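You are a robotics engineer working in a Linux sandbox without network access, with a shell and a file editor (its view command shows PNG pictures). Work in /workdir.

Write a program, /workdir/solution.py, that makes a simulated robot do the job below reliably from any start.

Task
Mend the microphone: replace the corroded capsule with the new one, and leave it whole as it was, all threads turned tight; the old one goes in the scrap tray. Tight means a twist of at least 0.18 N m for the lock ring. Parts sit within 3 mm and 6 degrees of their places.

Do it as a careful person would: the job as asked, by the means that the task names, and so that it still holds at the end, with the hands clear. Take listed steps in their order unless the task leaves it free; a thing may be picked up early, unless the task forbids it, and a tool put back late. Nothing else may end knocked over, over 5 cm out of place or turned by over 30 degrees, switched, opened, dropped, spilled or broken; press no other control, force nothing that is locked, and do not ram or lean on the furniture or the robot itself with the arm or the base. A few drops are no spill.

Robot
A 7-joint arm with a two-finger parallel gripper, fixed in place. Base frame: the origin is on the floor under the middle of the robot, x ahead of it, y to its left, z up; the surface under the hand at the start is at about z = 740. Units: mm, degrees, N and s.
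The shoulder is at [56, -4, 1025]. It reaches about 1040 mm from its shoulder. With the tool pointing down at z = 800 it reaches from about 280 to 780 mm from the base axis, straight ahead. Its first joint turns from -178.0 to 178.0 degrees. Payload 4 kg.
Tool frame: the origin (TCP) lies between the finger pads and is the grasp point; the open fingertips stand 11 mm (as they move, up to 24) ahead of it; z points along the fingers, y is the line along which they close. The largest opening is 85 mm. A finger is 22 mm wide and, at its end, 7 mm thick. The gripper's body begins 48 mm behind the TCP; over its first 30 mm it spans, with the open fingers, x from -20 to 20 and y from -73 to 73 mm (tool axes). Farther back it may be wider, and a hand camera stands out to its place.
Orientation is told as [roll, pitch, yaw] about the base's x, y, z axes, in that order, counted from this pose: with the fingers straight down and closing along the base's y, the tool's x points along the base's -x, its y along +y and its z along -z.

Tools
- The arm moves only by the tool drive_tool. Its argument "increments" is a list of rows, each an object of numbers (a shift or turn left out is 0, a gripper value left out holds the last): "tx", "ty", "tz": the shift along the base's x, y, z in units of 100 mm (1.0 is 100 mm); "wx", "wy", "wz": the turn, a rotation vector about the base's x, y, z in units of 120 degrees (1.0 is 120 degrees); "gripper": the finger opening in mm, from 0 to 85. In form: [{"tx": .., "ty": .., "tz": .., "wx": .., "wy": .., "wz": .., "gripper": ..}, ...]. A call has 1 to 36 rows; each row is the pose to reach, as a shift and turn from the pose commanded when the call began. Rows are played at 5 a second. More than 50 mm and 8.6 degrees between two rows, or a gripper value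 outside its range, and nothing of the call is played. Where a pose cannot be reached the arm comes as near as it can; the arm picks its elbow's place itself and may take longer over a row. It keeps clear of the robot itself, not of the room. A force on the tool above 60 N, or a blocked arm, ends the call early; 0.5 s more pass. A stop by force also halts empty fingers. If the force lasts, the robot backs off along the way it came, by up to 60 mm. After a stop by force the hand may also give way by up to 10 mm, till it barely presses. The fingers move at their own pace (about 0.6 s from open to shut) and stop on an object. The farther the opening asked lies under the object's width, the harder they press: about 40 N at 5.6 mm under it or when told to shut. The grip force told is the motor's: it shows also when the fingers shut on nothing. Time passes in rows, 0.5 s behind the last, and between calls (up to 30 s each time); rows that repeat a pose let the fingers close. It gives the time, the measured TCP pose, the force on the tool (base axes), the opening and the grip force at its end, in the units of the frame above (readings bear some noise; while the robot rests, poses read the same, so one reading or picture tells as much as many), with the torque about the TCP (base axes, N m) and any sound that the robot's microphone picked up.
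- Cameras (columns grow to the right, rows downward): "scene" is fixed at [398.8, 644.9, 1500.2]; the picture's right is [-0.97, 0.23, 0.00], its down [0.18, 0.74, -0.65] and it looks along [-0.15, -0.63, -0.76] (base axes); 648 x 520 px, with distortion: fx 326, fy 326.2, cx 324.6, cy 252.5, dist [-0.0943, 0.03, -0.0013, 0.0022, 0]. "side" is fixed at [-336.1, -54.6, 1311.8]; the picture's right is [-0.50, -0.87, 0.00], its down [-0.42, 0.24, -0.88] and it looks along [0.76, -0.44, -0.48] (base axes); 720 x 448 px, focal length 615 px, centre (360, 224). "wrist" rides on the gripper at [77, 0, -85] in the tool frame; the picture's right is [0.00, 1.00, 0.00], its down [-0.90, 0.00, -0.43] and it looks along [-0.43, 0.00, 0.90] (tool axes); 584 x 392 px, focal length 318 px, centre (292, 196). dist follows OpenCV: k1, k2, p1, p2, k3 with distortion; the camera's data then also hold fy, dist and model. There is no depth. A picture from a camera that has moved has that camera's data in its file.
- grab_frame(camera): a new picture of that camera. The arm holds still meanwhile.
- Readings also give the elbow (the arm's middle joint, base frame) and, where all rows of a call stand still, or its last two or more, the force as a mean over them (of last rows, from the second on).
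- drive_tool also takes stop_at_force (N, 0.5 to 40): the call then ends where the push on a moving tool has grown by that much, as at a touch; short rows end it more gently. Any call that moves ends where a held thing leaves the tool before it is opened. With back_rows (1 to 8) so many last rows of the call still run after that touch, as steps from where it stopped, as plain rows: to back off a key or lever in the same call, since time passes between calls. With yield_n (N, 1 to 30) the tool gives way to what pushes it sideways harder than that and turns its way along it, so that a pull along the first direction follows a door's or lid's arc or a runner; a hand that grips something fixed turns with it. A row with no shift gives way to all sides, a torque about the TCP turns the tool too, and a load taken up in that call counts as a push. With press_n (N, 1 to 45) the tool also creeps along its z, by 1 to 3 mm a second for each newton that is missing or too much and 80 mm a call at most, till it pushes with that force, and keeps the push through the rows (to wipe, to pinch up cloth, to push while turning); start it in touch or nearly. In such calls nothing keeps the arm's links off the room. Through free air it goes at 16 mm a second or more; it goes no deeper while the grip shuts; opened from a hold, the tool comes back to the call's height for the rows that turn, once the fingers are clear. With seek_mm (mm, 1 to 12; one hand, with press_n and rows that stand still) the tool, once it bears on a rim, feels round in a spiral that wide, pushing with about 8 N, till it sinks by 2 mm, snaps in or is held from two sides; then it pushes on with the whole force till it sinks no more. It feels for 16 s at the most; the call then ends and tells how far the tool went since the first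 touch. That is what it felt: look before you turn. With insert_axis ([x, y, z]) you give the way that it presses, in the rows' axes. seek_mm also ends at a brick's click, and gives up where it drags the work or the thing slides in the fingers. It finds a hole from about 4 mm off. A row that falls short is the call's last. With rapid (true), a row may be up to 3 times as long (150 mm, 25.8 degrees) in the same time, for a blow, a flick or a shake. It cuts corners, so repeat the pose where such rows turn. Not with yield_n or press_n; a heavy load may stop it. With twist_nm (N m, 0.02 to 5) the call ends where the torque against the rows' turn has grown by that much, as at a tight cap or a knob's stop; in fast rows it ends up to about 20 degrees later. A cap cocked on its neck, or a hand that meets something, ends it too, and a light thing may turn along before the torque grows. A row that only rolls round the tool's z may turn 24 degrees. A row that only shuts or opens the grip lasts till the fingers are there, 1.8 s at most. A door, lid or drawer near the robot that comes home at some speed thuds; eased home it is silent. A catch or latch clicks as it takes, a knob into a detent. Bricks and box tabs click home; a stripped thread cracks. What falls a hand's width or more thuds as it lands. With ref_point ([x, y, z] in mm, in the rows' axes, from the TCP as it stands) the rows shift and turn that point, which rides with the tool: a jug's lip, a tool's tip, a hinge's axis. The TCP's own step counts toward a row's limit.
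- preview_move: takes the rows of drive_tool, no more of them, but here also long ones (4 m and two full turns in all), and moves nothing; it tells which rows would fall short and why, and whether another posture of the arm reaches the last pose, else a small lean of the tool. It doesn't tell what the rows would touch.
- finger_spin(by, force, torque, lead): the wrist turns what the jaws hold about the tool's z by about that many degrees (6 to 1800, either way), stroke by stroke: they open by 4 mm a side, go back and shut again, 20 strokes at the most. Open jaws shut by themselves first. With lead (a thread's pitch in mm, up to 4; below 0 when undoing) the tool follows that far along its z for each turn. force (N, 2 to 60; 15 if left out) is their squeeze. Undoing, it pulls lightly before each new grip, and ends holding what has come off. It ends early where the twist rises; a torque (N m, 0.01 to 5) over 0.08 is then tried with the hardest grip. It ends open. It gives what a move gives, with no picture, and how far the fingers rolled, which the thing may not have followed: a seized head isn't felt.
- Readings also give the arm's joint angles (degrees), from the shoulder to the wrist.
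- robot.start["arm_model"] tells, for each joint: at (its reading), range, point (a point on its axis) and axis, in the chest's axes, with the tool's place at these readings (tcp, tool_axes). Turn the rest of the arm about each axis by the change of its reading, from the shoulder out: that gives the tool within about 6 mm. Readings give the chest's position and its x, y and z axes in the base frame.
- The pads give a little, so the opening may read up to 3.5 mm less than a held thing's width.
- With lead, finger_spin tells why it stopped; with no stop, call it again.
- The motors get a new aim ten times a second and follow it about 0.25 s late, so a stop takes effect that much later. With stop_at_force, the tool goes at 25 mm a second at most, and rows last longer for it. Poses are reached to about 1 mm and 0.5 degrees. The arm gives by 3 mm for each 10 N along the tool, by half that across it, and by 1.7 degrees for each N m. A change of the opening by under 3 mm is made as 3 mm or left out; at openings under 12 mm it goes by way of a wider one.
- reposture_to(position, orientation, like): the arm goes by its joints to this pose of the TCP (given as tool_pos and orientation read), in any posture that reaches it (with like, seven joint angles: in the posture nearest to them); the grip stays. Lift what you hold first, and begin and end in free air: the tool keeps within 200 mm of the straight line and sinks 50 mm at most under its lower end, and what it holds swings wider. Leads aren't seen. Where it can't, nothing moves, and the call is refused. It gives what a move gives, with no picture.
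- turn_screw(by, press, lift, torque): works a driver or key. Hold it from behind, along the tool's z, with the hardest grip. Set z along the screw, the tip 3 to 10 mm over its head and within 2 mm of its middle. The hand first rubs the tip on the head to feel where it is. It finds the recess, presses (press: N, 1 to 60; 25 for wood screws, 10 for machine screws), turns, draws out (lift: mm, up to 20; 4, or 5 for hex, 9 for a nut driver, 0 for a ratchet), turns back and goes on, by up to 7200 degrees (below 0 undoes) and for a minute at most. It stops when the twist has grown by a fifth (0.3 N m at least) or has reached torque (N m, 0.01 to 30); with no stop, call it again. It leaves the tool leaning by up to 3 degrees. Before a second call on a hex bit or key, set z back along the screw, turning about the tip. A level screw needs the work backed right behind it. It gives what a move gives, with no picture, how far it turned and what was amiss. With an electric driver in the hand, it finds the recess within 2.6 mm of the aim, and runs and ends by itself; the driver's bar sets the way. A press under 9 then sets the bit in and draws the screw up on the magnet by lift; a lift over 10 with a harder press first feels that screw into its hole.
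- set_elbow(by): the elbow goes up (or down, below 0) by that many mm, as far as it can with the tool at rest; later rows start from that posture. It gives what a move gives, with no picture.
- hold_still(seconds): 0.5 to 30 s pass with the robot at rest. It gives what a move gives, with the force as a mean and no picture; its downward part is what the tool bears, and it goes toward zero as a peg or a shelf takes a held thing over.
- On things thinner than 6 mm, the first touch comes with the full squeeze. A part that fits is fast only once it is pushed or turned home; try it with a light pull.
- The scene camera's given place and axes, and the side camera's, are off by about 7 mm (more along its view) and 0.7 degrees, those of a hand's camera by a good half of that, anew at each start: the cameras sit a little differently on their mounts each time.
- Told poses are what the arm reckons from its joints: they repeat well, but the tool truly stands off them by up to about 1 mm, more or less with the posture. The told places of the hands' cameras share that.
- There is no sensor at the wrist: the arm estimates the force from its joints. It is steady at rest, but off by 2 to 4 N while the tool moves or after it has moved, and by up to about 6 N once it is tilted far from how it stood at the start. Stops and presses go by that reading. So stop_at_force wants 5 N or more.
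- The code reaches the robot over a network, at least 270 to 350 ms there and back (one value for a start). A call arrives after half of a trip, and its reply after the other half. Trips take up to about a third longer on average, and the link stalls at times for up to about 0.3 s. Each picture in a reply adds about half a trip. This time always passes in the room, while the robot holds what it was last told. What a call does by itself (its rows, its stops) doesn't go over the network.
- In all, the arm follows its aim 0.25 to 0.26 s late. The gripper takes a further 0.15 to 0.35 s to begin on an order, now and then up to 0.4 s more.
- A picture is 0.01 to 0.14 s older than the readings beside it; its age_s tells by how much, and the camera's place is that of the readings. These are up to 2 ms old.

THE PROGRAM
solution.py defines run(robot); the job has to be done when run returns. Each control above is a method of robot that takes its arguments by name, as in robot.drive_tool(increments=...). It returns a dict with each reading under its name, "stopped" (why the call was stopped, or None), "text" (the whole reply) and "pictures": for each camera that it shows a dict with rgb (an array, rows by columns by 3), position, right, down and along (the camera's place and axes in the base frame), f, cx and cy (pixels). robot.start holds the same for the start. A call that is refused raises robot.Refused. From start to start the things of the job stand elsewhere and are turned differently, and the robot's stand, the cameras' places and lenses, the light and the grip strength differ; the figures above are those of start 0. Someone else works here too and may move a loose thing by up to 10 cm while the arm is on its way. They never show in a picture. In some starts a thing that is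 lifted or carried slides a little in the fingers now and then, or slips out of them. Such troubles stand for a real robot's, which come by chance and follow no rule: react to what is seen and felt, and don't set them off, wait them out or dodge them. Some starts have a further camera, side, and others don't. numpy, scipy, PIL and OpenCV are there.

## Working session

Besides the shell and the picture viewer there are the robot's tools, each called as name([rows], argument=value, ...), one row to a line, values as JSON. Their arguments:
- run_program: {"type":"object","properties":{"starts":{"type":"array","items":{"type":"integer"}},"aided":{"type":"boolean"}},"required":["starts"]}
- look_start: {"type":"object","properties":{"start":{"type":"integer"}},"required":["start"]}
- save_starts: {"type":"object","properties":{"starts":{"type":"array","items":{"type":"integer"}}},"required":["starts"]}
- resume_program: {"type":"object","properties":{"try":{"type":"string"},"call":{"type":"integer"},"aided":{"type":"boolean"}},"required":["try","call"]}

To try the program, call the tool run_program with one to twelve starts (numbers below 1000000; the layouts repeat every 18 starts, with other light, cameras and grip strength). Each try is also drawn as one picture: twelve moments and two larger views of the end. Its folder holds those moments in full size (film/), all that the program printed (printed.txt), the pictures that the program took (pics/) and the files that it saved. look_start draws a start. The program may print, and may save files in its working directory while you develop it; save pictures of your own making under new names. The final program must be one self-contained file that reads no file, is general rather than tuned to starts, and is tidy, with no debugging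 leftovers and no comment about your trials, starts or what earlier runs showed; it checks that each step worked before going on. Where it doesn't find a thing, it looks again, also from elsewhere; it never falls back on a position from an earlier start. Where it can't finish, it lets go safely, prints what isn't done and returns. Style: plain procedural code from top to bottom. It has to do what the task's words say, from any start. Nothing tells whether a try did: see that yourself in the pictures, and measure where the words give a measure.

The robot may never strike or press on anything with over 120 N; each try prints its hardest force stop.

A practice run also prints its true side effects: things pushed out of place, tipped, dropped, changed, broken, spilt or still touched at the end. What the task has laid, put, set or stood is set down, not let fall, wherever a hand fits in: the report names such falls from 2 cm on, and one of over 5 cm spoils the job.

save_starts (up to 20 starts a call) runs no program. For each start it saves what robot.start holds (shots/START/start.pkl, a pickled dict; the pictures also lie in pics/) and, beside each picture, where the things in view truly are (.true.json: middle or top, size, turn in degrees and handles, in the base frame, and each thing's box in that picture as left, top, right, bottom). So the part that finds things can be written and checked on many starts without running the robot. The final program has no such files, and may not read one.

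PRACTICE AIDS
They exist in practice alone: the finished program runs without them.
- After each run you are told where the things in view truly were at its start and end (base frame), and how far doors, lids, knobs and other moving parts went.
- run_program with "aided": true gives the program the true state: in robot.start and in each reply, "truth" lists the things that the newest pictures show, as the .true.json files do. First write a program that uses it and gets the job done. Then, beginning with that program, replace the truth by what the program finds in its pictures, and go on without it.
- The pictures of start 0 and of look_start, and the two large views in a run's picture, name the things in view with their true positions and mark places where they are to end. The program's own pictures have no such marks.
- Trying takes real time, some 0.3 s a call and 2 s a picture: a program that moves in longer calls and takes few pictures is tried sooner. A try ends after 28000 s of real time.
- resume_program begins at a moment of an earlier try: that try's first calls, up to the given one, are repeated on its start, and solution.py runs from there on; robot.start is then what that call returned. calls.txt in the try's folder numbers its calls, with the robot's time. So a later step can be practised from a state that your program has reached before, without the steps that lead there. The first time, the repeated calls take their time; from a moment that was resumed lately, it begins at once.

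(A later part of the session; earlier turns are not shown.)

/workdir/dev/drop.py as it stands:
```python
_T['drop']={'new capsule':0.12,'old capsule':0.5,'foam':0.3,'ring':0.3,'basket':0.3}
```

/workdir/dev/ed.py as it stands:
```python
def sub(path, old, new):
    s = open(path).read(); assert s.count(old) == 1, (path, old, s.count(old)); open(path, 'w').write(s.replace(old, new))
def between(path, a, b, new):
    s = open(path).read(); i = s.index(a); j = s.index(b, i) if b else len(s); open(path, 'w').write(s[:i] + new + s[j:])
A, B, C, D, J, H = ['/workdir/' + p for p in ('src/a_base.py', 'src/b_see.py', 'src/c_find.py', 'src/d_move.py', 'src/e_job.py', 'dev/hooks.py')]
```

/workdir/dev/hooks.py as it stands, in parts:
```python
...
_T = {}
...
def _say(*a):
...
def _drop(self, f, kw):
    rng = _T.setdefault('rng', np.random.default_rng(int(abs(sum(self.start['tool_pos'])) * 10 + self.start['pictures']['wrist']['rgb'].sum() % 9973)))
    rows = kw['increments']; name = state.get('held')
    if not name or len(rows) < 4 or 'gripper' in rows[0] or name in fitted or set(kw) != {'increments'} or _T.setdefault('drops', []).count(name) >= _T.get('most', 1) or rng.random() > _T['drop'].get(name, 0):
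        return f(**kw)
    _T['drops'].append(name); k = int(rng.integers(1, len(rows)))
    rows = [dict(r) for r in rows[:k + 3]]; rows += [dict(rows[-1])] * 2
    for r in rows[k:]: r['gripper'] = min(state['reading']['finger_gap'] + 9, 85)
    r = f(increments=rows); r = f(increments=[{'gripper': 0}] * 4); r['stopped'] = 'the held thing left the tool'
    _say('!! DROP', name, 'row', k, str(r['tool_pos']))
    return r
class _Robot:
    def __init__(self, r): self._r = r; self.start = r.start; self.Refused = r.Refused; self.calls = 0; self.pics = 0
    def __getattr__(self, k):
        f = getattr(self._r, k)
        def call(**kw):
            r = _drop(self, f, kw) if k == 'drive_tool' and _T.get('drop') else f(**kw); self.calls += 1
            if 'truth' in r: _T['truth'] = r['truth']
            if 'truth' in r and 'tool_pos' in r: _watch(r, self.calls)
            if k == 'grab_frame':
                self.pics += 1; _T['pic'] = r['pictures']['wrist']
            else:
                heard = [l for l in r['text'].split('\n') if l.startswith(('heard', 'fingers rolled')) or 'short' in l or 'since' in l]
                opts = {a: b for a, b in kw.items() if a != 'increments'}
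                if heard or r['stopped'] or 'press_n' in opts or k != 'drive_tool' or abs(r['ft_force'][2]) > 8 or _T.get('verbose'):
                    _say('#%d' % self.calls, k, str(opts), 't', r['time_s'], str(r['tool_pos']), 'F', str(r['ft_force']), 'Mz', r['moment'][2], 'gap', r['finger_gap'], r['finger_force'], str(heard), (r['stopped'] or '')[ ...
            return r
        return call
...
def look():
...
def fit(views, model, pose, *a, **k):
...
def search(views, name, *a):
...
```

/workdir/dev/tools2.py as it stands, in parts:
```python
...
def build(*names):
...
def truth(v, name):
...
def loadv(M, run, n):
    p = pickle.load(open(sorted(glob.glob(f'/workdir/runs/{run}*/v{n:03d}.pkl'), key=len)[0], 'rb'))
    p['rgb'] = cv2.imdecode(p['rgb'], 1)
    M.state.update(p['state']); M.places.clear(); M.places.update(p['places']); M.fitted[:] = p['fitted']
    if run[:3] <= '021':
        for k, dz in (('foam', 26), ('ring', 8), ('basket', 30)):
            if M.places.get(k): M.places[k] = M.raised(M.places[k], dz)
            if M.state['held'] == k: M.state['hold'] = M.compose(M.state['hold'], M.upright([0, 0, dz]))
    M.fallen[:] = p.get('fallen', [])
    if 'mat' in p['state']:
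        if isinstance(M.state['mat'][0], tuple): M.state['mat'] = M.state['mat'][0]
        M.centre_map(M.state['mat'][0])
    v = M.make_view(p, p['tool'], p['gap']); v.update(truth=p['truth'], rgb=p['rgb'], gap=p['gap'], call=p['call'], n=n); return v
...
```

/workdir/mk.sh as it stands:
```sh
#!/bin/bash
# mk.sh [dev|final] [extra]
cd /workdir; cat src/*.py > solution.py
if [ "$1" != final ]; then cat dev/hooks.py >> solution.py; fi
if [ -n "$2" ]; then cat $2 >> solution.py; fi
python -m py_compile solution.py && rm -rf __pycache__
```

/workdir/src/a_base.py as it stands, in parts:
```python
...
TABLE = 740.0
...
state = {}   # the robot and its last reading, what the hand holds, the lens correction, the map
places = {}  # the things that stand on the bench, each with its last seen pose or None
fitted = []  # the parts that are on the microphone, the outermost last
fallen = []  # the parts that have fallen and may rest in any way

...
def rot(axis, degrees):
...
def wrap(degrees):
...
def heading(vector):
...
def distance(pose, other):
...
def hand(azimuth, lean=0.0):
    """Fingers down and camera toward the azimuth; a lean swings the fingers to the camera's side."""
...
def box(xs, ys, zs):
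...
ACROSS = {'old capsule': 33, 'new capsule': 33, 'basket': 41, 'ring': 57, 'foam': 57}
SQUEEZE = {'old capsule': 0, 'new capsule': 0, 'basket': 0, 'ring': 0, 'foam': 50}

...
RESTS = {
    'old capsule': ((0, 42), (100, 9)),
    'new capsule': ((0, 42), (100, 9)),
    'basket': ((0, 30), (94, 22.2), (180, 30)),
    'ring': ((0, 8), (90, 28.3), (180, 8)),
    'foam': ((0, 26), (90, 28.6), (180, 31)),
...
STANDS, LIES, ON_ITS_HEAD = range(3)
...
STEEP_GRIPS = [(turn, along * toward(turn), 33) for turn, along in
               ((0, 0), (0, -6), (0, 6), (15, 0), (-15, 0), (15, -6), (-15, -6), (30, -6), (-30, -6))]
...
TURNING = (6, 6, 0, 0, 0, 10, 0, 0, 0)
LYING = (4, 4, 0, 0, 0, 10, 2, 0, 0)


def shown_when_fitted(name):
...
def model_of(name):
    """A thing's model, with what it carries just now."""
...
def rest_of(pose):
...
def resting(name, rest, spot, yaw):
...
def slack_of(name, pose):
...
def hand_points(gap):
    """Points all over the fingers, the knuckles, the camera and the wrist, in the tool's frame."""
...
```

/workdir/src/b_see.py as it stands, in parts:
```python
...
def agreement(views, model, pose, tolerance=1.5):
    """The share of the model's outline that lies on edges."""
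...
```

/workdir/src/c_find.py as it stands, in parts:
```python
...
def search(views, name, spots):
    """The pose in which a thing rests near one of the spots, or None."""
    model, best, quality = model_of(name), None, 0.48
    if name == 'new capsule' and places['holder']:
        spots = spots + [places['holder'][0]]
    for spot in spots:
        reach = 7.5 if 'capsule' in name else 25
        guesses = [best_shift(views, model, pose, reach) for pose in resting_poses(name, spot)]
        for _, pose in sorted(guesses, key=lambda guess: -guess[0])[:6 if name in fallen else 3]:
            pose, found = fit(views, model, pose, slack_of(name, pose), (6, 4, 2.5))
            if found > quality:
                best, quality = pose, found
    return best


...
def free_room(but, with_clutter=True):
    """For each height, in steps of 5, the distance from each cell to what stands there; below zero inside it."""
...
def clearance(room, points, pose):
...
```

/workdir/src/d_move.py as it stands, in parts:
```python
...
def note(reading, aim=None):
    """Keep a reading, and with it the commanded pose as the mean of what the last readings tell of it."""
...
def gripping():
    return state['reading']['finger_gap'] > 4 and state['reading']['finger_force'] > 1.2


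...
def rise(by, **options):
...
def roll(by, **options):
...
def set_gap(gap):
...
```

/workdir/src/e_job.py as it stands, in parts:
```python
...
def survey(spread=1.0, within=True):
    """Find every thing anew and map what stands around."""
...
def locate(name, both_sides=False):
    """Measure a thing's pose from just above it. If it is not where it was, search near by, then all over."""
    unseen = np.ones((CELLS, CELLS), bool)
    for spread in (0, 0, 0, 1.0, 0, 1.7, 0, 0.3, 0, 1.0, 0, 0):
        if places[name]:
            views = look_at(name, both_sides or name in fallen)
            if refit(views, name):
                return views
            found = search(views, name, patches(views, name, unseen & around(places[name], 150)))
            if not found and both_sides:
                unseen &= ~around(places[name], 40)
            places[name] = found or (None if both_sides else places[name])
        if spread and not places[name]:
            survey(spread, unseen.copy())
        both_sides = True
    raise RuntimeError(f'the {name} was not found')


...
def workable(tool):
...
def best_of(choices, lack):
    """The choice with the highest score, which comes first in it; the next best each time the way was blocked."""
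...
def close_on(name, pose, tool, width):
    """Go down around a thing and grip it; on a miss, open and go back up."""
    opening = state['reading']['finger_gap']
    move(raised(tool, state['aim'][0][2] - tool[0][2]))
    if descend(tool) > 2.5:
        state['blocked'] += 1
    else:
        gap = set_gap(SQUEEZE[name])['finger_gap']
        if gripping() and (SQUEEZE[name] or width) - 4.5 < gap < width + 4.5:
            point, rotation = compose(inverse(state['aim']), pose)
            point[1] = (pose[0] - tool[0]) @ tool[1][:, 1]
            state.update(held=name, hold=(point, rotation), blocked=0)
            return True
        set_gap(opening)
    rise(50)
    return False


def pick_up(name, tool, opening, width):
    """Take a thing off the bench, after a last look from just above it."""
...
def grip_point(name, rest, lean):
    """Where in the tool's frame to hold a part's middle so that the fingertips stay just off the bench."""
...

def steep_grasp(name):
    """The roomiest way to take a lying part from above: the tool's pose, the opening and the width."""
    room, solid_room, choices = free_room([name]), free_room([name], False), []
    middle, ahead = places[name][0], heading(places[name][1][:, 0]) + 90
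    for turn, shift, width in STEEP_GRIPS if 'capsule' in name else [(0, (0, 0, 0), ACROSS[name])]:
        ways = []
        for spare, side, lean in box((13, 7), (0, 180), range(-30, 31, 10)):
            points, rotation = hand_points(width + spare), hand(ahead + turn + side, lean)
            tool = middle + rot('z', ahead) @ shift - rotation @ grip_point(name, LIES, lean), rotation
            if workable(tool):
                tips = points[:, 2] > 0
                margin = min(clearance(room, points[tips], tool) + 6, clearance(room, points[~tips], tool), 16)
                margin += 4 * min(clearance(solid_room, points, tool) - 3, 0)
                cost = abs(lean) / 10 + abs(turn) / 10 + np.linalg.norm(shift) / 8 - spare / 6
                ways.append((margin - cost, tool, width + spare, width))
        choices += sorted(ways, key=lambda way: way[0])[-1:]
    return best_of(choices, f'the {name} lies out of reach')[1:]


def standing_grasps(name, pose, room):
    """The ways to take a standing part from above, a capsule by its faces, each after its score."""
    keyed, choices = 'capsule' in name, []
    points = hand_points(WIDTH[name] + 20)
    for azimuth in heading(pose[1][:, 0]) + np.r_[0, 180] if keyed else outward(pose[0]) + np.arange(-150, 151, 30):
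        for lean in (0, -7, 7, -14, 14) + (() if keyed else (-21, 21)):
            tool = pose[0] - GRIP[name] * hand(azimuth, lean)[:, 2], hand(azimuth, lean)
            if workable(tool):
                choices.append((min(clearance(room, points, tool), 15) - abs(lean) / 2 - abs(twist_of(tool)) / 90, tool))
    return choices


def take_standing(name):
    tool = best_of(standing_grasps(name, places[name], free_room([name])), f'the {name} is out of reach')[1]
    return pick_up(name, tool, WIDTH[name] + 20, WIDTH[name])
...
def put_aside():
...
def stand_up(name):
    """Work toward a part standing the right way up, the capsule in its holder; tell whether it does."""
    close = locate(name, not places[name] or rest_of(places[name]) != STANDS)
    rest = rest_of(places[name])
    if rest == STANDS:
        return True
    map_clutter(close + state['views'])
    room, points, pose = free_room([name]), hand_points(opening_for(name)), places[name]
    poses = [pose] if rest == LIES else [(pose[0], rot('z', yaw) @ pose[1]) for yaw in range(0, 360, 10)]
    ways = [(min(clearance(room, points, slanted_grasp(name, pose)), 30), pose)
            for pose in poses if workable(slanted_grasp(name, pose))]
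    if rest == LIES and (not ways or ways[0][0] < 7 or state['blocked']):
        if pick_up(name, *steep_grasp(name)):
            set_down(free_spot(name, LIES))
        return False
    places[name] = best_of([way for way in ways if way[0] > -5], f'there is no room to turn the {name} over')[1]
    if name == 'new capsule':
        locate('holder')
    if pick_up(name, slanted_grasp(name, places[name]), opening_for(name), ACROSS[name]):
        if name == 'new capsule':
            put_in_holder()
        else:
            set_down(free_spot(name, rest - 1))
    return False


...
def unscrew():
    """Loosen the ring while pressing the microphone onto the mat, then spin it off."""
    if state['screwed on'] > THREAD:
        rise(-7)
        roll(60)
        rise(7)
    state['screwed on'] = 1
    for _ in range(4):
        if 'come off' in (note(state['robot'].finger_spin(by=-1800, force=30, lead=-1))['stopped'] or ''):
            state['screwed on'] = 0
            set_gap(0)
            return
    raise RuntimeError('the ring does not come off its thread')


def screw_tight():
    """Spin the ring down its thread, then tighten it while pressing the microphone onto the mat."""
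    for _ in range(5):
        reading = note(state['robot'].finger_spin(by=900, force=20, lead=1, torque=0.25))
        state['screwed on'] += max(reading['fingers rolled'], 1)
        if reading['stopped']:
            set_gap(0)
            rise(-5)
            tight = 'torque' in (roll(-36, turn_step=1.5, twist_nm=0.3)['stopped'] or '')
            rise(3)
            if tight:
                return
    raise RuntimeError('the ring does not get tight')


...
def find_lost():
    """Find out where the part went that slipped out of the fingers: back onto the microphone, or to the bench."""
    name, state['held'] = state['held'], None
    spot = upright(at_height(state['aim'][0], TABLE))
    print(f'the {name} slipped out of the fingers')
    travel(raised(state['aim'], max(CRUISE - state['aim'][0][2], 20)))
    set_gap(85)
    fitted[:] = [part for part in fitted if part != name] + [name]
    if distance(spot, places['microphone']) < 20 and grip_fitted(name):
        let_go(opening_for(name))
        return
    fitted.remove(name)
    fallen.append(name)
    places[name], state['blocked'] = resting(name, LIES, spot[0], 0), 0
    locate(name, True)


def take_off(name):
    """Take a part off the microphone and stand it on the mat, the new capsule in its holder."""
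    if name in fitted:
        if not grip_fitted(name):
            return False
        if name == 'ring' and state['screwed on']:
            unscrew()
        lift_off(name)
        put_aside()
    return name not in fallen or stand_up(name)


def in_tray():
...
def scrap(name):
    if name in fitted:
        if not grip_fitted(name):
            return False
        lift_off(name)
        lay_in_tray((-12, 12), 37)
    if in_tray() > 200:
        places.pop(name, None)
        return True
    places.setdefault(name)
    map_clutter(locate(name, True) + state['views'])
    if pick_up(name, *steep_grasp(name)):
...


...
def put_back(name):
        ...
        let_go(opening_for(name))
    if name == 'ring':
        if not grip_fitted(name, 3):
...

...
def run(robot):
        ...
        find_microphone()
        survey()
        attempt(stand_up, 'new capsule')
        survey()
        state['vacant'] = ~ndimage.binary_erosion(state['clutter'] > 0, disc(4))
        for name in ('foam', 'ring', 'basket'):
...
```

```bash
cd /workdir && grep -i -n "twist\|Mz\|roll" runs/009_start0/printed.txt | cut -c1-220 | head -40; tail -22 runs/009_start0/solution.py; cut -c1-160 runs/010_start0/printed.txt | head -40
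```

```text
23:spin t 506.7 p [226.0, -388.3, 838.0] o [-0.3, -0.2, -60.4] F [2.6, -1.1, -2.2] M [0.05, 0.49, 0.0] gap 72.0 0.1 stop  j7 -133.6 ['fingers rolled: 540.0', 'strokes: 4']
27:spin t 552.5 p [226.1, -388.2, 838.2] o [-0.5, 0.2, -60.8] F [1.8, -0.8, -2.3] M [0.09, 0.41, -0.03] gap 72.0 0.1 stop  j7 -130.1 ['fingers rolled: 540.0', 'strokes: 4']
31:spin t 565.1 p [226.1, -388.2, 838.3] o [-0.5, 0.2, -69.3] F [2.5, -2.1, -0.8] M [0.36, 0.41, -0.04] gap 72.0 0.2 stop the twist at the wrist rose to the torque asked for j7 -137.4 ['fingers rolled: 1.0', 'strokes: 2'
def run(robot):
    begin(robot)
    mic = np.array([226., -388, 0])
    h = np.array([48, -558.6, 0])
    move(h + [0, 0, 830], down(-9), g=30); move(h + [0, 0, 792], stop_at_force=10, tag='down'); snap('i0')
    grip(0, tag='grip'); move(h + [0, 0, 900]); tr(snap('i1'), 'capsule')
    move(mic + [0, 0, 900], down(15)); move(mic + [0, 0, 874], tag='over'); tr(snap('i2'), 'capsule')
    move(mic + [0, 0, 855], stop_at_force=8, tag='in'); tr(snap('i3'), 'capsule')
    r = move(hold=6, press_n=25, tag='press'); tr(snap('i4'), 'capsule')
    r = move(S['p'] + [0, 0, 2], hold=3, tag='pull'); r = move(S['p'] + [0, 0, 2], hold=3, tag='pull'); tr(snap('i4'), 'capsule')
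    move(S['p'] + [0, 0, -2]); grip(40); move(mic + [0, 0, 950], g=70)
    b = np.array([100, -361, 0.])
    move(b + [0, 0, 950], down(-60)); move(b + [0, 0, 786], tag='basket'); grip(0, tag='grip'); move(b + [0, 0, 930]); move(mic + [0, 0, 930]); tr(snap('i5'), 'mesh basket')
    move(mic + [0, 0, 885]); snap('i6'); move(mic + [0, 0, 860], stop_at_force=8, tag='in'); tr(snap('i7'), 'mesh basket')
    grip(75); move(mic + [0, 0, 950])
    b = np.array([301, -449, 0.])
    move(b + [0, 0, 950]); move(b + [0, 0, 764], tag='ring'); grip(0, tag='grip'); move(b + [0, 0, 920]); move(mic + [0, 0, 920]); tr(snap('i8'), 'lock ring')
    move(mic + [0, 0, 830], stop_at_force=8, tag='in'); tr(snap('i9'), 'lock ring')
    for k in range(6):
        r = robot.finger_spin(by=540, force=20, lead=1, torque=0.25); sync(r); brief('spin', r)
        q = snap('j%d' % k); tr(q, 'lock ring', 'studio microphone', 'mesh basket')
        if r['stopped']: break
yaw 59.3 M [0.06, 0.32, -0.12] Fz -1.8 ring -173.0 820.0 mic -165.0 [226.0, -388.0, 783.0] [] None
yaw 49.1 M [0.15, 0.48, -0.07] Fz -1.7 ring -173.0 820.0 mic -165.0 [226.0, -388.0, 783.0] [] None
yaw 46.4 M [0.2, 0.32, -0.1] Fz -1.8 ring -173.0 820.0 mic -165.0 [226.0, -388.0, 783.0] [] None
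yaw 46.3 M [0.2, 0.42, -0.09] Fz 0.6 ring -173.0 820.0 mic -165.0 [226.0, -388.0, 783.0] [] None
yaw 50.0 M [0.24, 0.34, -0.18] Fz 2.8 ring -169.0 820.0 mic -165.0 [226.0, -388.0, 783.0] [] None
yaw 54.1 M [0.15, 0.23, -0.16] Fz 2.3 ring -165.0 820.0 mic -165.0 [226.0, -388.0, 783.0] [] None
yaw 58.3 M [0.32, 0.1, -0.15] Fz 0.4 ring -161.0 820.0 mic -165.0 [226.0, -388.0, 783.0] [] None
yaw 62.1 M [0.21, 0.31, -0.03] Fz -0.5 ring -157.0 820.0 mic -165.0 [226.0, -388.0, 783.0] [] None
yaw 66.2 M [0.38, 0.33, 0.01] Fz -0.1 ring -153.0 820.0 mic -165.0 [226.0, -388.0, 783.0] [] None
yaw 63.4 M [0.33, 0.27, 0.01] Fz 0.9 ring -156.0 820.0 mic -165.0 [226.0, -388.0, 783.0] [] None
yaw 60.6 M [0.12, 0.39, -0.03] Fz 0.6 ring -159.0 820.0 mic -165.0 [226.0, -388.0, 783.0] [] None
yaw 57.3 M [-0.05, 0.19, 0.0] Fz 1.6 ring -162.0 820.0 mic -165.0 [226.0, -388.0, 783.0] [] None
yaw 54.5 M [-0.05, 0.07, -0.01] Fz 0.8 ring -165.0 820.0 mic -165.0 [226.0, -388.0, 783.0] [] None
yaw 51.2 M [0.3, 0.32, 0.01] Fz 0.6 ring -168.0 820.0 mic -165.0 [226.0, -388.0, 783.0] [] None
yaw 48.2 M [0.1, 0.21, -0.04] Fz -1.4 ring -165.0 820.0 mic -166.0 [226.0, -388.0, 783.0] [] None
yaw 45.2 M [0.08, 0.31, 0.06] Fz -0.5 ring -168.0 820.0 mic -166.0 [226.0, -388.0, 783.0] [] None
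yaw 42.3 M [0.01, 0.32, 0.15] Fz 0.0 ring -171.0 820.0 mic -166.0 [226.0, -388.0, 783.0] [] None
yaw 39.5 M [0.3, 0.51, 0.22] Fz 1.9 ring -174.0 820.0 mic -166.0 [226.0, -388.0, 783.0] [] None
yaw 36.9 M [0.4, 0.5, 0.14] Fz 2.8 ring -177.0 820.0 mic -166.0 [226.0, -388.0, 783.0] [] None
yaw 33.8 M [0.46, 0.37, 0.19] Fz 4.6 ring -180.0 820.0 mic -166.0 [226.0, -388.0, 783.0] [] None
yaw 31.0 M [-0.06, 0.12, 0.38] Fz -0.6 ring 178.0 820.0 mic -166.0 [226.0, -388.0, 783.0] [] None
yaw 28.0 M [0.63, 0.44, 0.41] Fz 3.2 ring 175.0 820.0 mic -166.0 [226.0, -388.0, 783.0] [] None
yaw 25.4 M [0.61, 0.42, 0.49] Fz 3.1 ring 172.0 820.0 mic -166.0 [226.0, -388.0, 783.0] [] None
yaw 22.0 M [-0.3, 0.18, 0.34] Fz -1.8 ring 169.0 820.0 mic -167.0 [226.0, -388.0, 783.0] [] None
yaw 19.1 M [0.83, 0.35, 0.41] Fz -2.7 ring 167.0 820.0 mic -169.0 [226.0, -388.0, 783.0] [] None
yaw 16.2 M [-0.28, 0.52, 0.21] Fz -2.1 ring 164.0 820.0 mic -171.0 [226.0, -388.0, 783.0] [] None
yaw 13.1 M [0.76, 0.65, 0.45] Fz -0.8 ring 161.0 820.0 mic -174.0 [227.0, -388.0, 783.0] [] None
yaw 10.1 M [1.0, 0.44, 0.41] Fz -1.4 ring 159.0 820.0 mic -176.0 [226.0, -388.0, 783.0] [] None
yaw 7.2 M [-0.44, 0.37, 0.25] Fz -0.9 ring 156.0 820.0 mic -178.0 [226.0, -388.0, 783.0] [] None
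yaw 3.7 M [0.59, 0.26, 0.35] Fz -1.7 ring 153.0 820.0 mic 178.0 [227.0, -389.0, 783.0] [] None
yaw 0.9 M [0.86, 0.21, 0.5] Fz -1.4 ring 150.0 820.0 mic 176.0 [226.0, -389.0, 783.0] [] None
yaw -1.7 M [0.25, 0.28, 0.56] Fz -1.4 ring 148.0 820.0 mic 174.0 [227.0, -389.0, 783.0] [] None
yaw -5.3 M [-0.47, 0.71, 0.14] Fz -0.9 ring 144.0 820.0 mic 170.0 [226.0, -388.0, 783.0] [] None
yaw -5.7 M [0.16, 0.46, 0.01] Fz -0.7 ring 144.0 820.0 mic 170.0 [226.0, -388.0, 783.0] [] None
yaw -8.6 M [0.21, 0.45, -0.06] Fz -1.9 ring 144.0 820.0 mic 170.0 [226.0, -388.0, 783.0] [] None
yaw -8.6 M [0.21, 0.45, -0.06] Fz -1.9 ring 144.0 820.0 mic 170.0 [226.0, -388.0, 783.0] [] None
```

```bash
cd /workdir && grep -n "screw_tight" -A8 runs/022_start{1,8,29}/log.txt | cut -c1-200; grep -n finger_spin runs/022_start{1,8,29}/calls.txt
```

```text
runs/022_start1/log.txt:204:  > screw_tight #200 t526
runs/022_start1/log.txt-205-    #201 finger_spin {'by': 900, 'force': 20, 'lead': 1, 'torque': 0.25} t 588.20 [385.2, -309.0, 836.7] F [-0.1, -1.1, 0.0] Mz -0.08 gap 72.00 0.00 ['fingers rolled: 900.0
runs/022_start1/log.txt-206-    #202 finger_spin {'by': 900, 'force': 20, 'lead': 1, 'torque': 0.25} t 615.50 [385.3, -309.1, 836.2] F [1.4, -1.2, -0.3] Mz -0.02 gap 72.00 0.00 ['fingers rolled: 171.0
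runs/022_start1/log.txt-207-    #205 drive_tool {'twist_nm': 0.3} t 620.10 [385.2, -309.1, 836.1] F [0.7, 0.0, -0.7] Mz -0.28 gap 56.80 49.80 [] stopped in row 3: the torque grew by the amount asked; 
runs/022_start1/log.txt-208-  > off_seat ring #208 t625
runs/022_start1/log.txt-209-    > locate microphone True #208 t625
runs/022_start1/log.txt-210-      fit (v47, v48) moved [0.1 0.4 0. ] turn [0. 0. 0.] q 0.88
runs/022_start1/log.txt-211-      fit (v47, v48) moved [-0. -0.  0.] turn [0. 0. 0.] q 0.85
runs/022_start1/log.txt-212-    < locate (v47, v48) <[ 386.1 -309.5  740. ] yaw 43.1 tilt 0.0> T [386.0, -309.0, 783.0] y-139.0 t0
--
runs/022_start8/log.txt:202:  > screw_tight #203 t559
runs/022_start8/log.txt-203-    #204 finger_spin {'by': 900, 'force': 20, 'lead': 1, 'torque': 0.25} t 622.20 [159.0, -610.6, 837.1] F [0.3, 0.4, 1.5] Mz 0.18 gap 72.00 0.20 ['fingers rolled: 900.0'] 
runs/022_start8/log.txt-204-    #205 finger_spin {'by': 900, 'force': 20, 'lead': 1, 'torque': 0.25} t 657.80 [159.0, -611.1, 837.3] F [1.5, 0.9, 0.2] Mz 0.16 gap 72.40 0.10 ['fingers rolled: 180.0'] 
runs/022_start8/log.txt-205-    #208 drive_tool {'twist_nm': 0.3} t 661.80 [159.0, -611.3, 837.4] F [1.4, -0.3, 0.6] Mz -0.02 gap 57.20 32.90 [] stopped in row 2: the torque grew by the amount asked; 
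runs/022_start8/log.txt-206-  > off_seat ring #211 t666
runs/022_start8/log.txt-207-    > locate microphone True #211 t666
runs/022_start8/log.txt-208-      fit (v47, v48) moved [0.  0.1 0. ] turn [0. 0. 0.] q 0.84
runs/022_start8/log.txt-209-      fit (v47, v48) moved [-0.  -0.1  0. ] turn [0. 0. 0.] q 0.84
runs/022_start8/log.txt-210-    < locate (v47, v48) <[ 158.6 -611.4  740. ] yaw 9.2 tilt 0.0> T [159.0, -611.0, 783.0] y-172.0 t0
--
runs/022_start29/log.txt:203:  > screw_tight #206 t560
runs/022_start29/log.txt-204-    #207 finger_spin {'by': 900, 'force': 20, 'lead': 1, 'torque': 0.25} t 623.60 [475.0, -289.6, 837.1] F [-0.1, 0.5, 0.6] Mz -0.16 gap 71.50 0.00 ['fingers rolled: 900.0
runs/022_start29/log.txt-205-    #208 finger_spin {'by': 900, 'force': 20, 'lead': 1, 'torque': 0.25} t 650.40 [474.4, -289.7, 836.9] F [0.0, 1.0, 1.2] Mz -0.03 gap 71.50 0.10 ['fingers rolled: 165.0'
runs/022_start29/log.txt-206-    #210 drive_tool {} t 653.80 [474.3, -289.7, 836.9] F [-2.3, 2.8, 11.5] Mz 0.11 gap 57.50 43.00 [] 
runs/022_start29/log.txt-207-    #211 drive_tool {'twist_nm': 0.3} t 655.20 [474.3, -289.7, 836.9] F [0.1, 0.9, 2.8] Mz -0.05 gap 57.50 43.10 [] stopped in row 2: the torque grew by the amount asked; 
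runs/022_start29/log.txt-208-  > off_seat ring #214 t660
runs/022_start29/log.txt-209-    > locate microphone True #214 t660
runs/022_start29/log.txt-210-      fit (v48, v49) moved [0.1 0.1 0. ] turn [0. 0. 0.] q 0.87
runs/022_start29/log.txt-211-      fit (v48, v49) moved [ 0.1 -0.1  0. ] turn [0. 0. 0.] q 0.81
runs/022_start1/calls.txt:96:96 281.5 s finger_spin
runs/022_start1/calls.txt:97:97 301.2 s finger_spin
runs/022_start1/calls.txt:201:201 588.2 s finger_spin
runs/022_start1/calls.txt:202:202 615.5 s finger_spin
runs/022_start8/calls.txt:98:98 293.7 s finger_spin
runs/022_start8/calls.txt:99:99 329.3 s finger_spin
runs/022_start8/calls.txt:204:204 622.2 s finger_spin
runs/022_start8/calls.txt:205:205 657.8 s finger_spin
runs/022_start29/calls.txt:101:101 305.1 s finger_spin
runs/022_start29/calls.txt:102:102 325.0 s finger_spin
runs/022_start29/calls.txt:207:207 623.6 s finger_spin
runs/022_start29/calls.txt:208:208 650.4 s finger_spin
```

```bash
cd /workdir && cat > dev/x3.py <<'E'
def _rel(tag):
    r = state['reading']; T = {t['name']: t for t in r['truth'] if 'centre' in t}
    heard = [l for l in r['text'].split('\n') if l.startswith('heard')]
    print(tag, 'yaw %.1f' % r['orientation'][2], 'Mz', r['moment'][2], 'Fz', r['ft_force'][2], 'rel', wrap(T['lock ring']['yaw'] - T['studio microphone']['yaw']), 'mic', T['studio microphone']['yaw'], (r['stopped'] or '')[:30], heard or '')
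def _run(robot):
    state.update(robot=robot, lens=np.zeros(6), held=None, snapped=False); note(robot.start); look()
    note(robot.finger_spin(by=900, force=20, lead=1, torque=0.25)); _rel('spin')
    set_gap(0); _rel('grip'); rise(-5); _rel('press')
    roll(-36, turn_step=1.5, twist_nm=0.3); _rel('roll')
    rise(-8); _rel('press')
    for k in range(9): roll(3); _rel('undo')
    for k in range(26): roll(-3); _rel('do')
    for k in range(3): roll(3); _rel('undo')
E
./mk.sh dev dev/x3.py
```

```text
(no output)
```

resume_program(try="022_start1", call=201, aided=true)

```text
start 1: the program ran to its end; ended at 660 s after 44 calls; force stops 0; side effects: mc basket is still touched; mc ring is still touched; picture: runs/024_start1/film.png
truly, at the start (base frame, mm): studio microphone middle [385.0, -309.0, 783.0], turned -139.0 degrees; foam windshield middle [385.0, -309.0, 862.0], turned -139.0 degrees; capsule middle [275.0, -491.0, 750.0], turned -58.0 degrees; lock ring middle [385.0, -309.0, 820.0], turned -139.0 degrees; scrap tray top [573.0, -255.0, 744.0], turned 45.0 degrees; master tape middle [88.0, -428.0, 748.0], turned -132.0 degrees; safety tape middle [153.0, -493.0, 748.0], turned -139.0 degrees; label middle [290.0, -609.0, 815.0], turned -135.0 degrees; capsule holder middle [350.0, -463.0, 749.0], turned -135.0 degrees; drive middle [217.0, -557.0, 748.0], turned -133.0 degrees
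truly, at the end (base frame, mm): studio microphone middle [386.0, -310.0, 783.0], turned -140.0 degrees; mesh basket middle [386.0, -310.0, 850.0], turned -141.0 degrees; foam windshield middle [277.0, -392.0, 768.0], turned -160.0 degrees; capsule middle [386.0, -310.0, 841.0], turned 40.0 degrees; lock ring middle [386.0, -310.0, 820.0], turned 39.0 degrees; corroded capsule middle [589.0, -240.0, 754.0], turned -44.0 degrees; scrap tray top [573.0, -254.0, 744.0], turned 45.0 degrees; capsule holder middle [349.0, -463.0, 749.0], turned -135.0 degrees; scrap tray middle [573.0, -254.0, 751.0], turned -135.0 degrees; fuse cap middle [555.0, -117.0, 753.0], turned -135.0 degrees; pointer knob middle [601.0, -163.0, 748.0], turned -135.0 degrees; terminal nut middle [509.0, -71.0, 748.0], turned -135.0 degrees; screening can middle [650.0, -212.0, 769.0], turned -135.0 degrees; leaflet middle [622.0, -493.0, 873.0], turned -133.0 degrees; terminal nut middle [467.0, -28.0, 748.0], turned -135.0 degrees; safety tape middle [153.0, -493.0, 748.0], turned -139.0 degrees
truly, parts that move: mailer left inner wall turns from 90 (shut) to 0 (open) degrees: 0 at the start, 0 to 0 on the way, 0 at the end; mailer left wall top turns from 90 (shut) to 0 (open) degrees: 0 at the start, 0 to 0 on the way, 0 at the end; mailer left back ear turns from 90 (shut) to 0 (open) degrees: 0 at the start, 0 to 0 on the way, 0 at the end; mailer left outer wall turns from 90 (shut) to 0 (open) degrees: -0 at the start, -0 to -0 on the way, -0 at the end; mailer left lid wing turns from 90 (shut) to 0 (open) degrees: 0 at the start, 0 to 0 on the way, 0 at the end
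spin yaw 5.1 Mz -0.02 Fz 0.3 rel -158.0 mic -140.0 the twist at the wrist rose to 
grip yaw 5.1 Mz -0.12 Fz 0.3 rel -158.0 mic -140.0  
press yaw 5.1 Mz -0.04 Fz 8.9 rel -158.0 mic -140.0  
roll yaw 4.2 Mz -0.24 Fz 0.6 rel -159.0 mic -140.0 stopped in row 2: the torque g 
press yaw 4.4 Mz -0.25 Fz 18.6 rel -159.0 mic -140.0  
undo yaw 7.0 Mz -0.4 Fz 18.4 rel -156.0 mic -140.0  
undo yaw 10.0 Mz -0.38 Fz 16.0 rel -157.0 mic -139.0  
undo yaw 13.1 Mz -0.39 Fz 17.1 rel -158.0 mic -137.0  
undo yaw 16.2 Mz -0.26 Fz 16.0 rel -155.0 mic -137.0  
undo yaw 19.4 Mz -0.12 Fz 16.1 rel -151.0 mic -137.0  
undo yaw 22.7 Mz -0.09 Fz 15.7 rel -148.0 mic -137.0  
undo yaw 25.7 Mz -0.12 Fz 15.3 rel -145.0 mic -137.0  
undo yaw 28.6 Mz 0.05 Fz 15.6 rel -142.0 mic -137.0  
undo yaw 31.8 Mz 0.05 Fz 15.4 rel -139.0 mic -137.0  
do yaw 28.8 Mz 0.04 Fz 14.1 rel -142.0 mic -137.0  
do yaw 25.8 Mz 0.16 Fz 15.0 rel -145.0 mic -137.0  
do yaw 22.9 Mz 0.06 Fz 15.4 rel -147.0 mic -137.0  
do yaw 20.4 Mz 0.14 Fz 14.2 rel -150.0 mic -137.0  
do yaw 17.2 Mz 0.1 Fz 14.1 rel -152.0 mic -137.0  
do yaw 14.3 Mz 0.32 Fz 15.6 rel -154.0 mic -137.0  
do yaw 11.5 Mz 0.56 Fz 15.9 rel -157.0 mic -137.0  
do yaw 8.6 Mz 0.57 Fz 13.9 rel -160.0 mic -137.0  
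do yaw 6.0 Mz 0.43 Fz 13.1 rel -162.0 mic -137.0  
do yaw 2.9 Mz 0.51 Fz 12.7 rel -164.0 mic -137.0  
do yaw 0.1 Mz 0.65 Fz 12.7 rel -167.0 mic -137.0  
do yaw -2.4 Mz 0.8 Fz 12.0 rel -169.0 mic -137.0  
do yaw -5.0 Mz 0.78 Fz 11.8 rel -171.0 mic -137.0  
do yaw -8.1 Mz 1.1 Fz 12.6 rel -172.0 mic -138.0  
do yaw -10.8 Mz 1.04 Fz 11.6 rel -175.0 mic -138.0  
do yaw -13.9 Mz 1.2 Fz 9.5 rel -177.0 mic -138.0  
do yaw -17.0 Mz 1.07 Fz 9.2 rel -177.0 mic -139.0  
do yaw -20.4 Mz 0.99 Fz 8.3 rel -177.0 mic -140.0  
do yaw -23.7 Mz 0.83 Fz 7.3 rel -177.0 mic -140.0  
do yaw -26.5 Mz 0.81 Fz 7.8 rel -177.0 mic -140.0  
do yaw -30.0 Mz 0.74 Fz 5.1 rel -177.0 mic -140.0  
do yaw -33.2 Mz 0.56 Fz 6.3 rel -177.0 mic -140.0  
do yaw -35.7 Mz 0.85 Fz 6.5 rel -179.0 mic -140.0  
do yaw -38.5 Mz 1.05 Fz 5.7 rel 179.0 mic -140.0  
do yaw -41.5 Mz 1.0 Fz 5.5 rel 176.0 mic -140.0  
do yaw -44.2 Mz 1.06 Fz 5.5 rel 174.0 mic -140.0  
undo yaw -44.2 Mz -0.45 Fz 6.1 rel 174.0 mic -140.0  
undo yaw -41.8 Mz -0.88 Fz 6.2 rel 176.0 mic -140.0  
undo yaw -38.9 Mz -0.84 Fz 5.4 rel 179.0 mic -140.0  
calls 44 pics 1 sim 660.2 real 124
```

```bash
cd /workdir && python - <<'E'
import sys; sys.path.insert(0,'dev')
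from ed import *
sub(A,"fallen = []  # the parts that have fallen and may rest in any way","fallen = set()  # the parts that were dropped or missed, and may rest in any way")
sub(A,"'basket': 0, 'ring': 0, 'foam': 50}","'basket': 34, 'ring': 0, 'foam': 48}")
sub(A,"LYING = (4, 4, 0, 0, 0, 10, 2, 0, 0)\n","LYING = (4, 4, 0, 0, 0, 10, 2, 0, 0)\nASKEW = (5, 5, 6, 10, 10, 6, 0, 0, 0)\n")
sub(C,"""            pose, found = fit(views, model, pose, slack_of(name, pose), (6, 4, 2.5))
            if found > quality:
                best, quality = pose, found
""","""            for slack, doubt in [(slack_of(name, pose), 0)] + [(ASKEW, 0.08)] * (name in fallen):
                pose, found = fit(views, model, pose, slack, (6, 4, 2.5))
                if found - doubt > quality and pose[0][2] > TABLE - 1:
                    best, quality = pose, found - doubt
""")
sub(C," and pose[0][2] > TABLE - 1","")
sub(D,"['finger_force'] > 1.2","['finger_force'] > 0.7")
sub(J,"""                return views
            found = search""","""                return views
            fallen.update({name} & set(RESTS))
            found = search""")
sub(J,"if gripping() and (SQUEEZE[name] or width) - 4.5 < gap < width + 4.5:","if gripping() and (name == 'foam' or gap > width - 4.5) and gap < width + 4.5:")
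between(J,"def steep_grasp(name):","def standing_grasps(",'''def steep_grasp(name):
    """The roomiest way to take a lying part from above: its score, the tool's pose, the opening and the width."""
    room, solid_room, choices = free_room([name]), free_room([name], False), []
    middle, ahead = places[name][0], heading(-places[name][1][:, 2])
    across = [(0, shift, ACROSS[name]) for shift in box((0, -12, 12) if name != 'ring' else (0,), (0,), (0, 10))]
    for turn, shift, width in STEEP_GRIPS if 'capsule' in name else across:
        ways = []
        for spare, side, lean in box((13, 7), (0, 180), range(-30, 31, 10)):
            points, rotation = hand_points(width + spare), hand(ahead + turn + side, lean)
            tool = middle + rot('z', ahead) @ shift - rotation @ grip_point(name, LIES, lean), rotation
            if workable(tool):
                tips = points[:, 2] > 0
                margin = min(clearance(room, points[tips], tool) + 6, clearance(room, points[~tips], tool), 16)
                margin += 4 * min(clearance(solid_room, points, tool) - 3, 0)
                cost = abs(lean) / 10 + abs(turn) / 10 + np.linalg.norm(shift) / 8 - spare / 6
                ways.append((margin - cost, tool, width + spare, width))
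        choices += sorted(ways, key=lambda way: way[0])[-1:]
    return best_of(choices, f'the {name} lies out of reach')


def take_lying(name):
    """Pick a lying part up from above, or move a part aside that stands in the way; tell whether it is held."""
    score, *grasp = steep_grasp(name)
    near = [(distance(pose, places[name]), other) for other, pose in places.items()
            if other in ('foam', 'ring', 'basket') and rest_of(pose) == STANDS]
    if score > 0 or not near or min(near)[0] > 110:
        return pick_up(name, *grasp)
    if stand_up(min(near)[1]) and take_standing(min(near)[1]):
        put_aside()
    return False


''')
sub(J,"""    if rest == STANDS:
        return True
    map_clutter""","""    if rest == STANDS:
        tilt = np.degrees(np.arccos(min(places[name][1][2, 2], 1)))
        if tilt < (9 if 'capsule' in name else 3) and abs(places[name][0][2] - TABLE - RESTS[name][STANDS][1]) < 4:
            return True
        if take_standing(name):
            put_aside()
        return False
    map_clutter""")
sub(J,"""        if pick_up(name, *steep_grasp(name)):
            set_down""","""        if take_lying(name):
            set_down""")
sub(J,"""    if pick_up(name, *steep_grasp(name)):
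        lay_in_tray""","""    if take_lying(name):
        lay_in_tray""")
sub(J,"""    fallen.append(name)
    places[name], state['blocked'] = resting(name, LIES, spot[0], 0), 0
    locate(name, True)
""","""    survey()
    fallen.add(name)
    places[name], state['blocked'] = resting(name, LIES, spot[0], 0), 0
""")
sub(J,"    state['screwed on'] = 1\n","")
sub(J,"""        rise(7)
    for _ in range(4):""","""        rise(7)
    state['screwed on'] = 0
    for _ in range(4):""")
sub(J,"""            state['screwed on'] = 0
            set_gap(0)
            return
    raise RuntimeError('the ring does not come off its""","""            set_gap(0)
            return
    raise RuntimeError('the ring does not come off its""")
sub(J,"if name == 'ring' and state['screwed on']:","if name == 'ring':")
sub(J,"max(reading['fingers rolled'], 1)","reading['fingers rolled']")
sub(J,"""            rise(-5)
            tight = 'torque' in (roll(-36, turn_step=1.5, twist_nm=0.3)['stopped'] or '')
            rise(3)""","""            rise(-6)
            tight = 'torque' in (roll(-36, turn_step=1.5, twist_nm=0.35)['stopped'] or '')
            rise(3)""")
sub(J,"if in_tray() > 200:","if in_tray() > 120:")
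between(H,"    rows = kw['increments']; name","class _Robot:","""    rows = kw['increments']; name = state.get('held')
    lifting = kw.get('stop_at_force') == 10
    if not name or 'gripper' in rows[0] or _T.setdefault('drops', []).count(name) >= _T.get('most', 1): return f(**kw)
    if not (lifting and rng.random() < _T.get('lift', 0) or len(rows) > 3 and name not in fitted and set(kw) == {'increments'} and rng.random() < _T['drop'].get(name, 0)):
        return f(**kw)
    _T['drops'].append(name); k = int(rng.integers(1, min(len(rows), _T.get('early', 99))))
    if lifting:
        s = rng.uniform(0.4, 1); rows = [{a: b * s for a, b in r.items()} for r in rows]; rows.append(rows[-1]); k = len(rows) - 1
    rows = [dict(r) for r in rows[:k + 3]]; rows += [dict(rows[-1])] * 2
    for r in rows[k:]: r['gripper'] = min(state['reading']['finger_gap'] + 9, 85)
    r = f(increments=rows); s1 = r['stopped']; r = f(increments=[{'gripper': 0}] * 4)
    _say('!! DROP', name, 'row', k, str(r['tool_pos']), str(s1)[:60], str(r['stopped'])[:60]); r['stopped'] = 'the held thing left the tool'
    return r
""")
open('dev/drop.py','w').write("_T.update(drop={'new capsule':0.08,'old capsule':0.2,'foam':0.2,'ring':0.2,'basket':0.2}, lift=0.4, early=8)\n")
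sub('dev/tools2.py',"M.fallen[:] = p.get('fallen', [])","M.fallen.clear(); M.fallen.update(p.get('fallen', []))")
E
cat > dev/t27.py <<'E'
# askew check on saved two-sided views of fallen parts
from tools2 import *
import time
M=build()
for run,ns,name,tn in [('023_start0',(37,38),'ring','lock ring'),('023_start0',(47,48),'ring','lock ring'),('023_start9',(53,54),'basket','mesh basket'),('023_start9',(59,60),'basket','mesh basket'),('023_start2',(46,47),'foam','foam windshield'),('023_start2',(54,55),'foam','foam windshield'),('023_start2',(65,66),'basket','mesh basket'),('023_start4',(25,26),'new capsule','capsule'),('023_start4',(52,53),'old capsule','corroded capsule'),('023_start4',(57,58),'new capsule','capsule')]:
    vs=[loadv(M,run,n) for n in ns]; M.fallen.add(name); t=truth(vs[-1],tn); t0=time.time()
    p=M.search(vs,name,[M.places[name][0]])
    print(run,name,p and (p[0].round(1),round(np.degrees(np.arccos(p[1][2,2])),1),round(M.heading(p[1][:,0]),1),round(M.agreement(vs,M.model_of(name),p),2)),t and (t['centre'],t['tilt']),round(time.time()-t0,1))
E
cd dev && python t27.py
```

```text
023_start0 ring (array([ 155.8, -576.3,  768.3]), np.float64(90.5), np.float64(-99.2), np.float64(0.58)) ([156.0, -576.0, 769.0], 90) 0.4
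023_start0 ring (array([  83.2, -397.3,  748. ]), np.float64(0.0), np.float64(0.0), np.float64(0.72)) ([84.0, -397.0, 748.0], 0) 0.4
023_start9 basket (array([ 477.1, -432.4,  762.2]), np.float64(98.8), np.float64(-26.7), np.float64(0.69)) ([476.0, -434.0, 763.0], 94) 0.4
023_start9 basket (array([ 414.8, -428.4,  770. ]), np.float64(0.0), np.float64(0.0), np.float64(0.8)) ([414.0, -429.0, 770.0], 0) 0.4
023_start2 foam (array([  48.5, -523.1,  768.6]), np.float64(89.6), np.float64(-27.6), np.float64(0.76)) ([47.0, -525.0, 769.0], 90) 0.4
023_start2 foam (array([ 142.8, -516.7,  766. ]), np.float64(0.0), np.float64(0.0), np.float64(0.9)) ([143.0, -517.0, 768.0], 0) 0.4
023_start2 basket (array([ 101.5, -412. ,  762.2]), np.float64(93.0), np.float64(32.5), np.float64(0.7)) ([101.0, -412.0, 763.0], 94) 0.4
023_start4 new capsule (array([ 517. , -111.9,  749. ]), np.float64(102.0), np.float64(179.3), np.float64(0.81)) ([518.0, -119.0, 750.0], 100) 0.3
023_start4 old capsule (array([ 517.4, -366.3,  749. ]), np.float64(100.6), np.float64(-90.1), np.float64(0.71)) ([528.0, -366.0, 750.0], 100) 0.2
023_start4 new capsule None ([419.0, -535.0, 773.0], 0) 0.2
```

```bash
cd /workdir && ./mk.sh dev dev/drop.py && cp -r src src_v25
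echo ok
```

```text
ok
```

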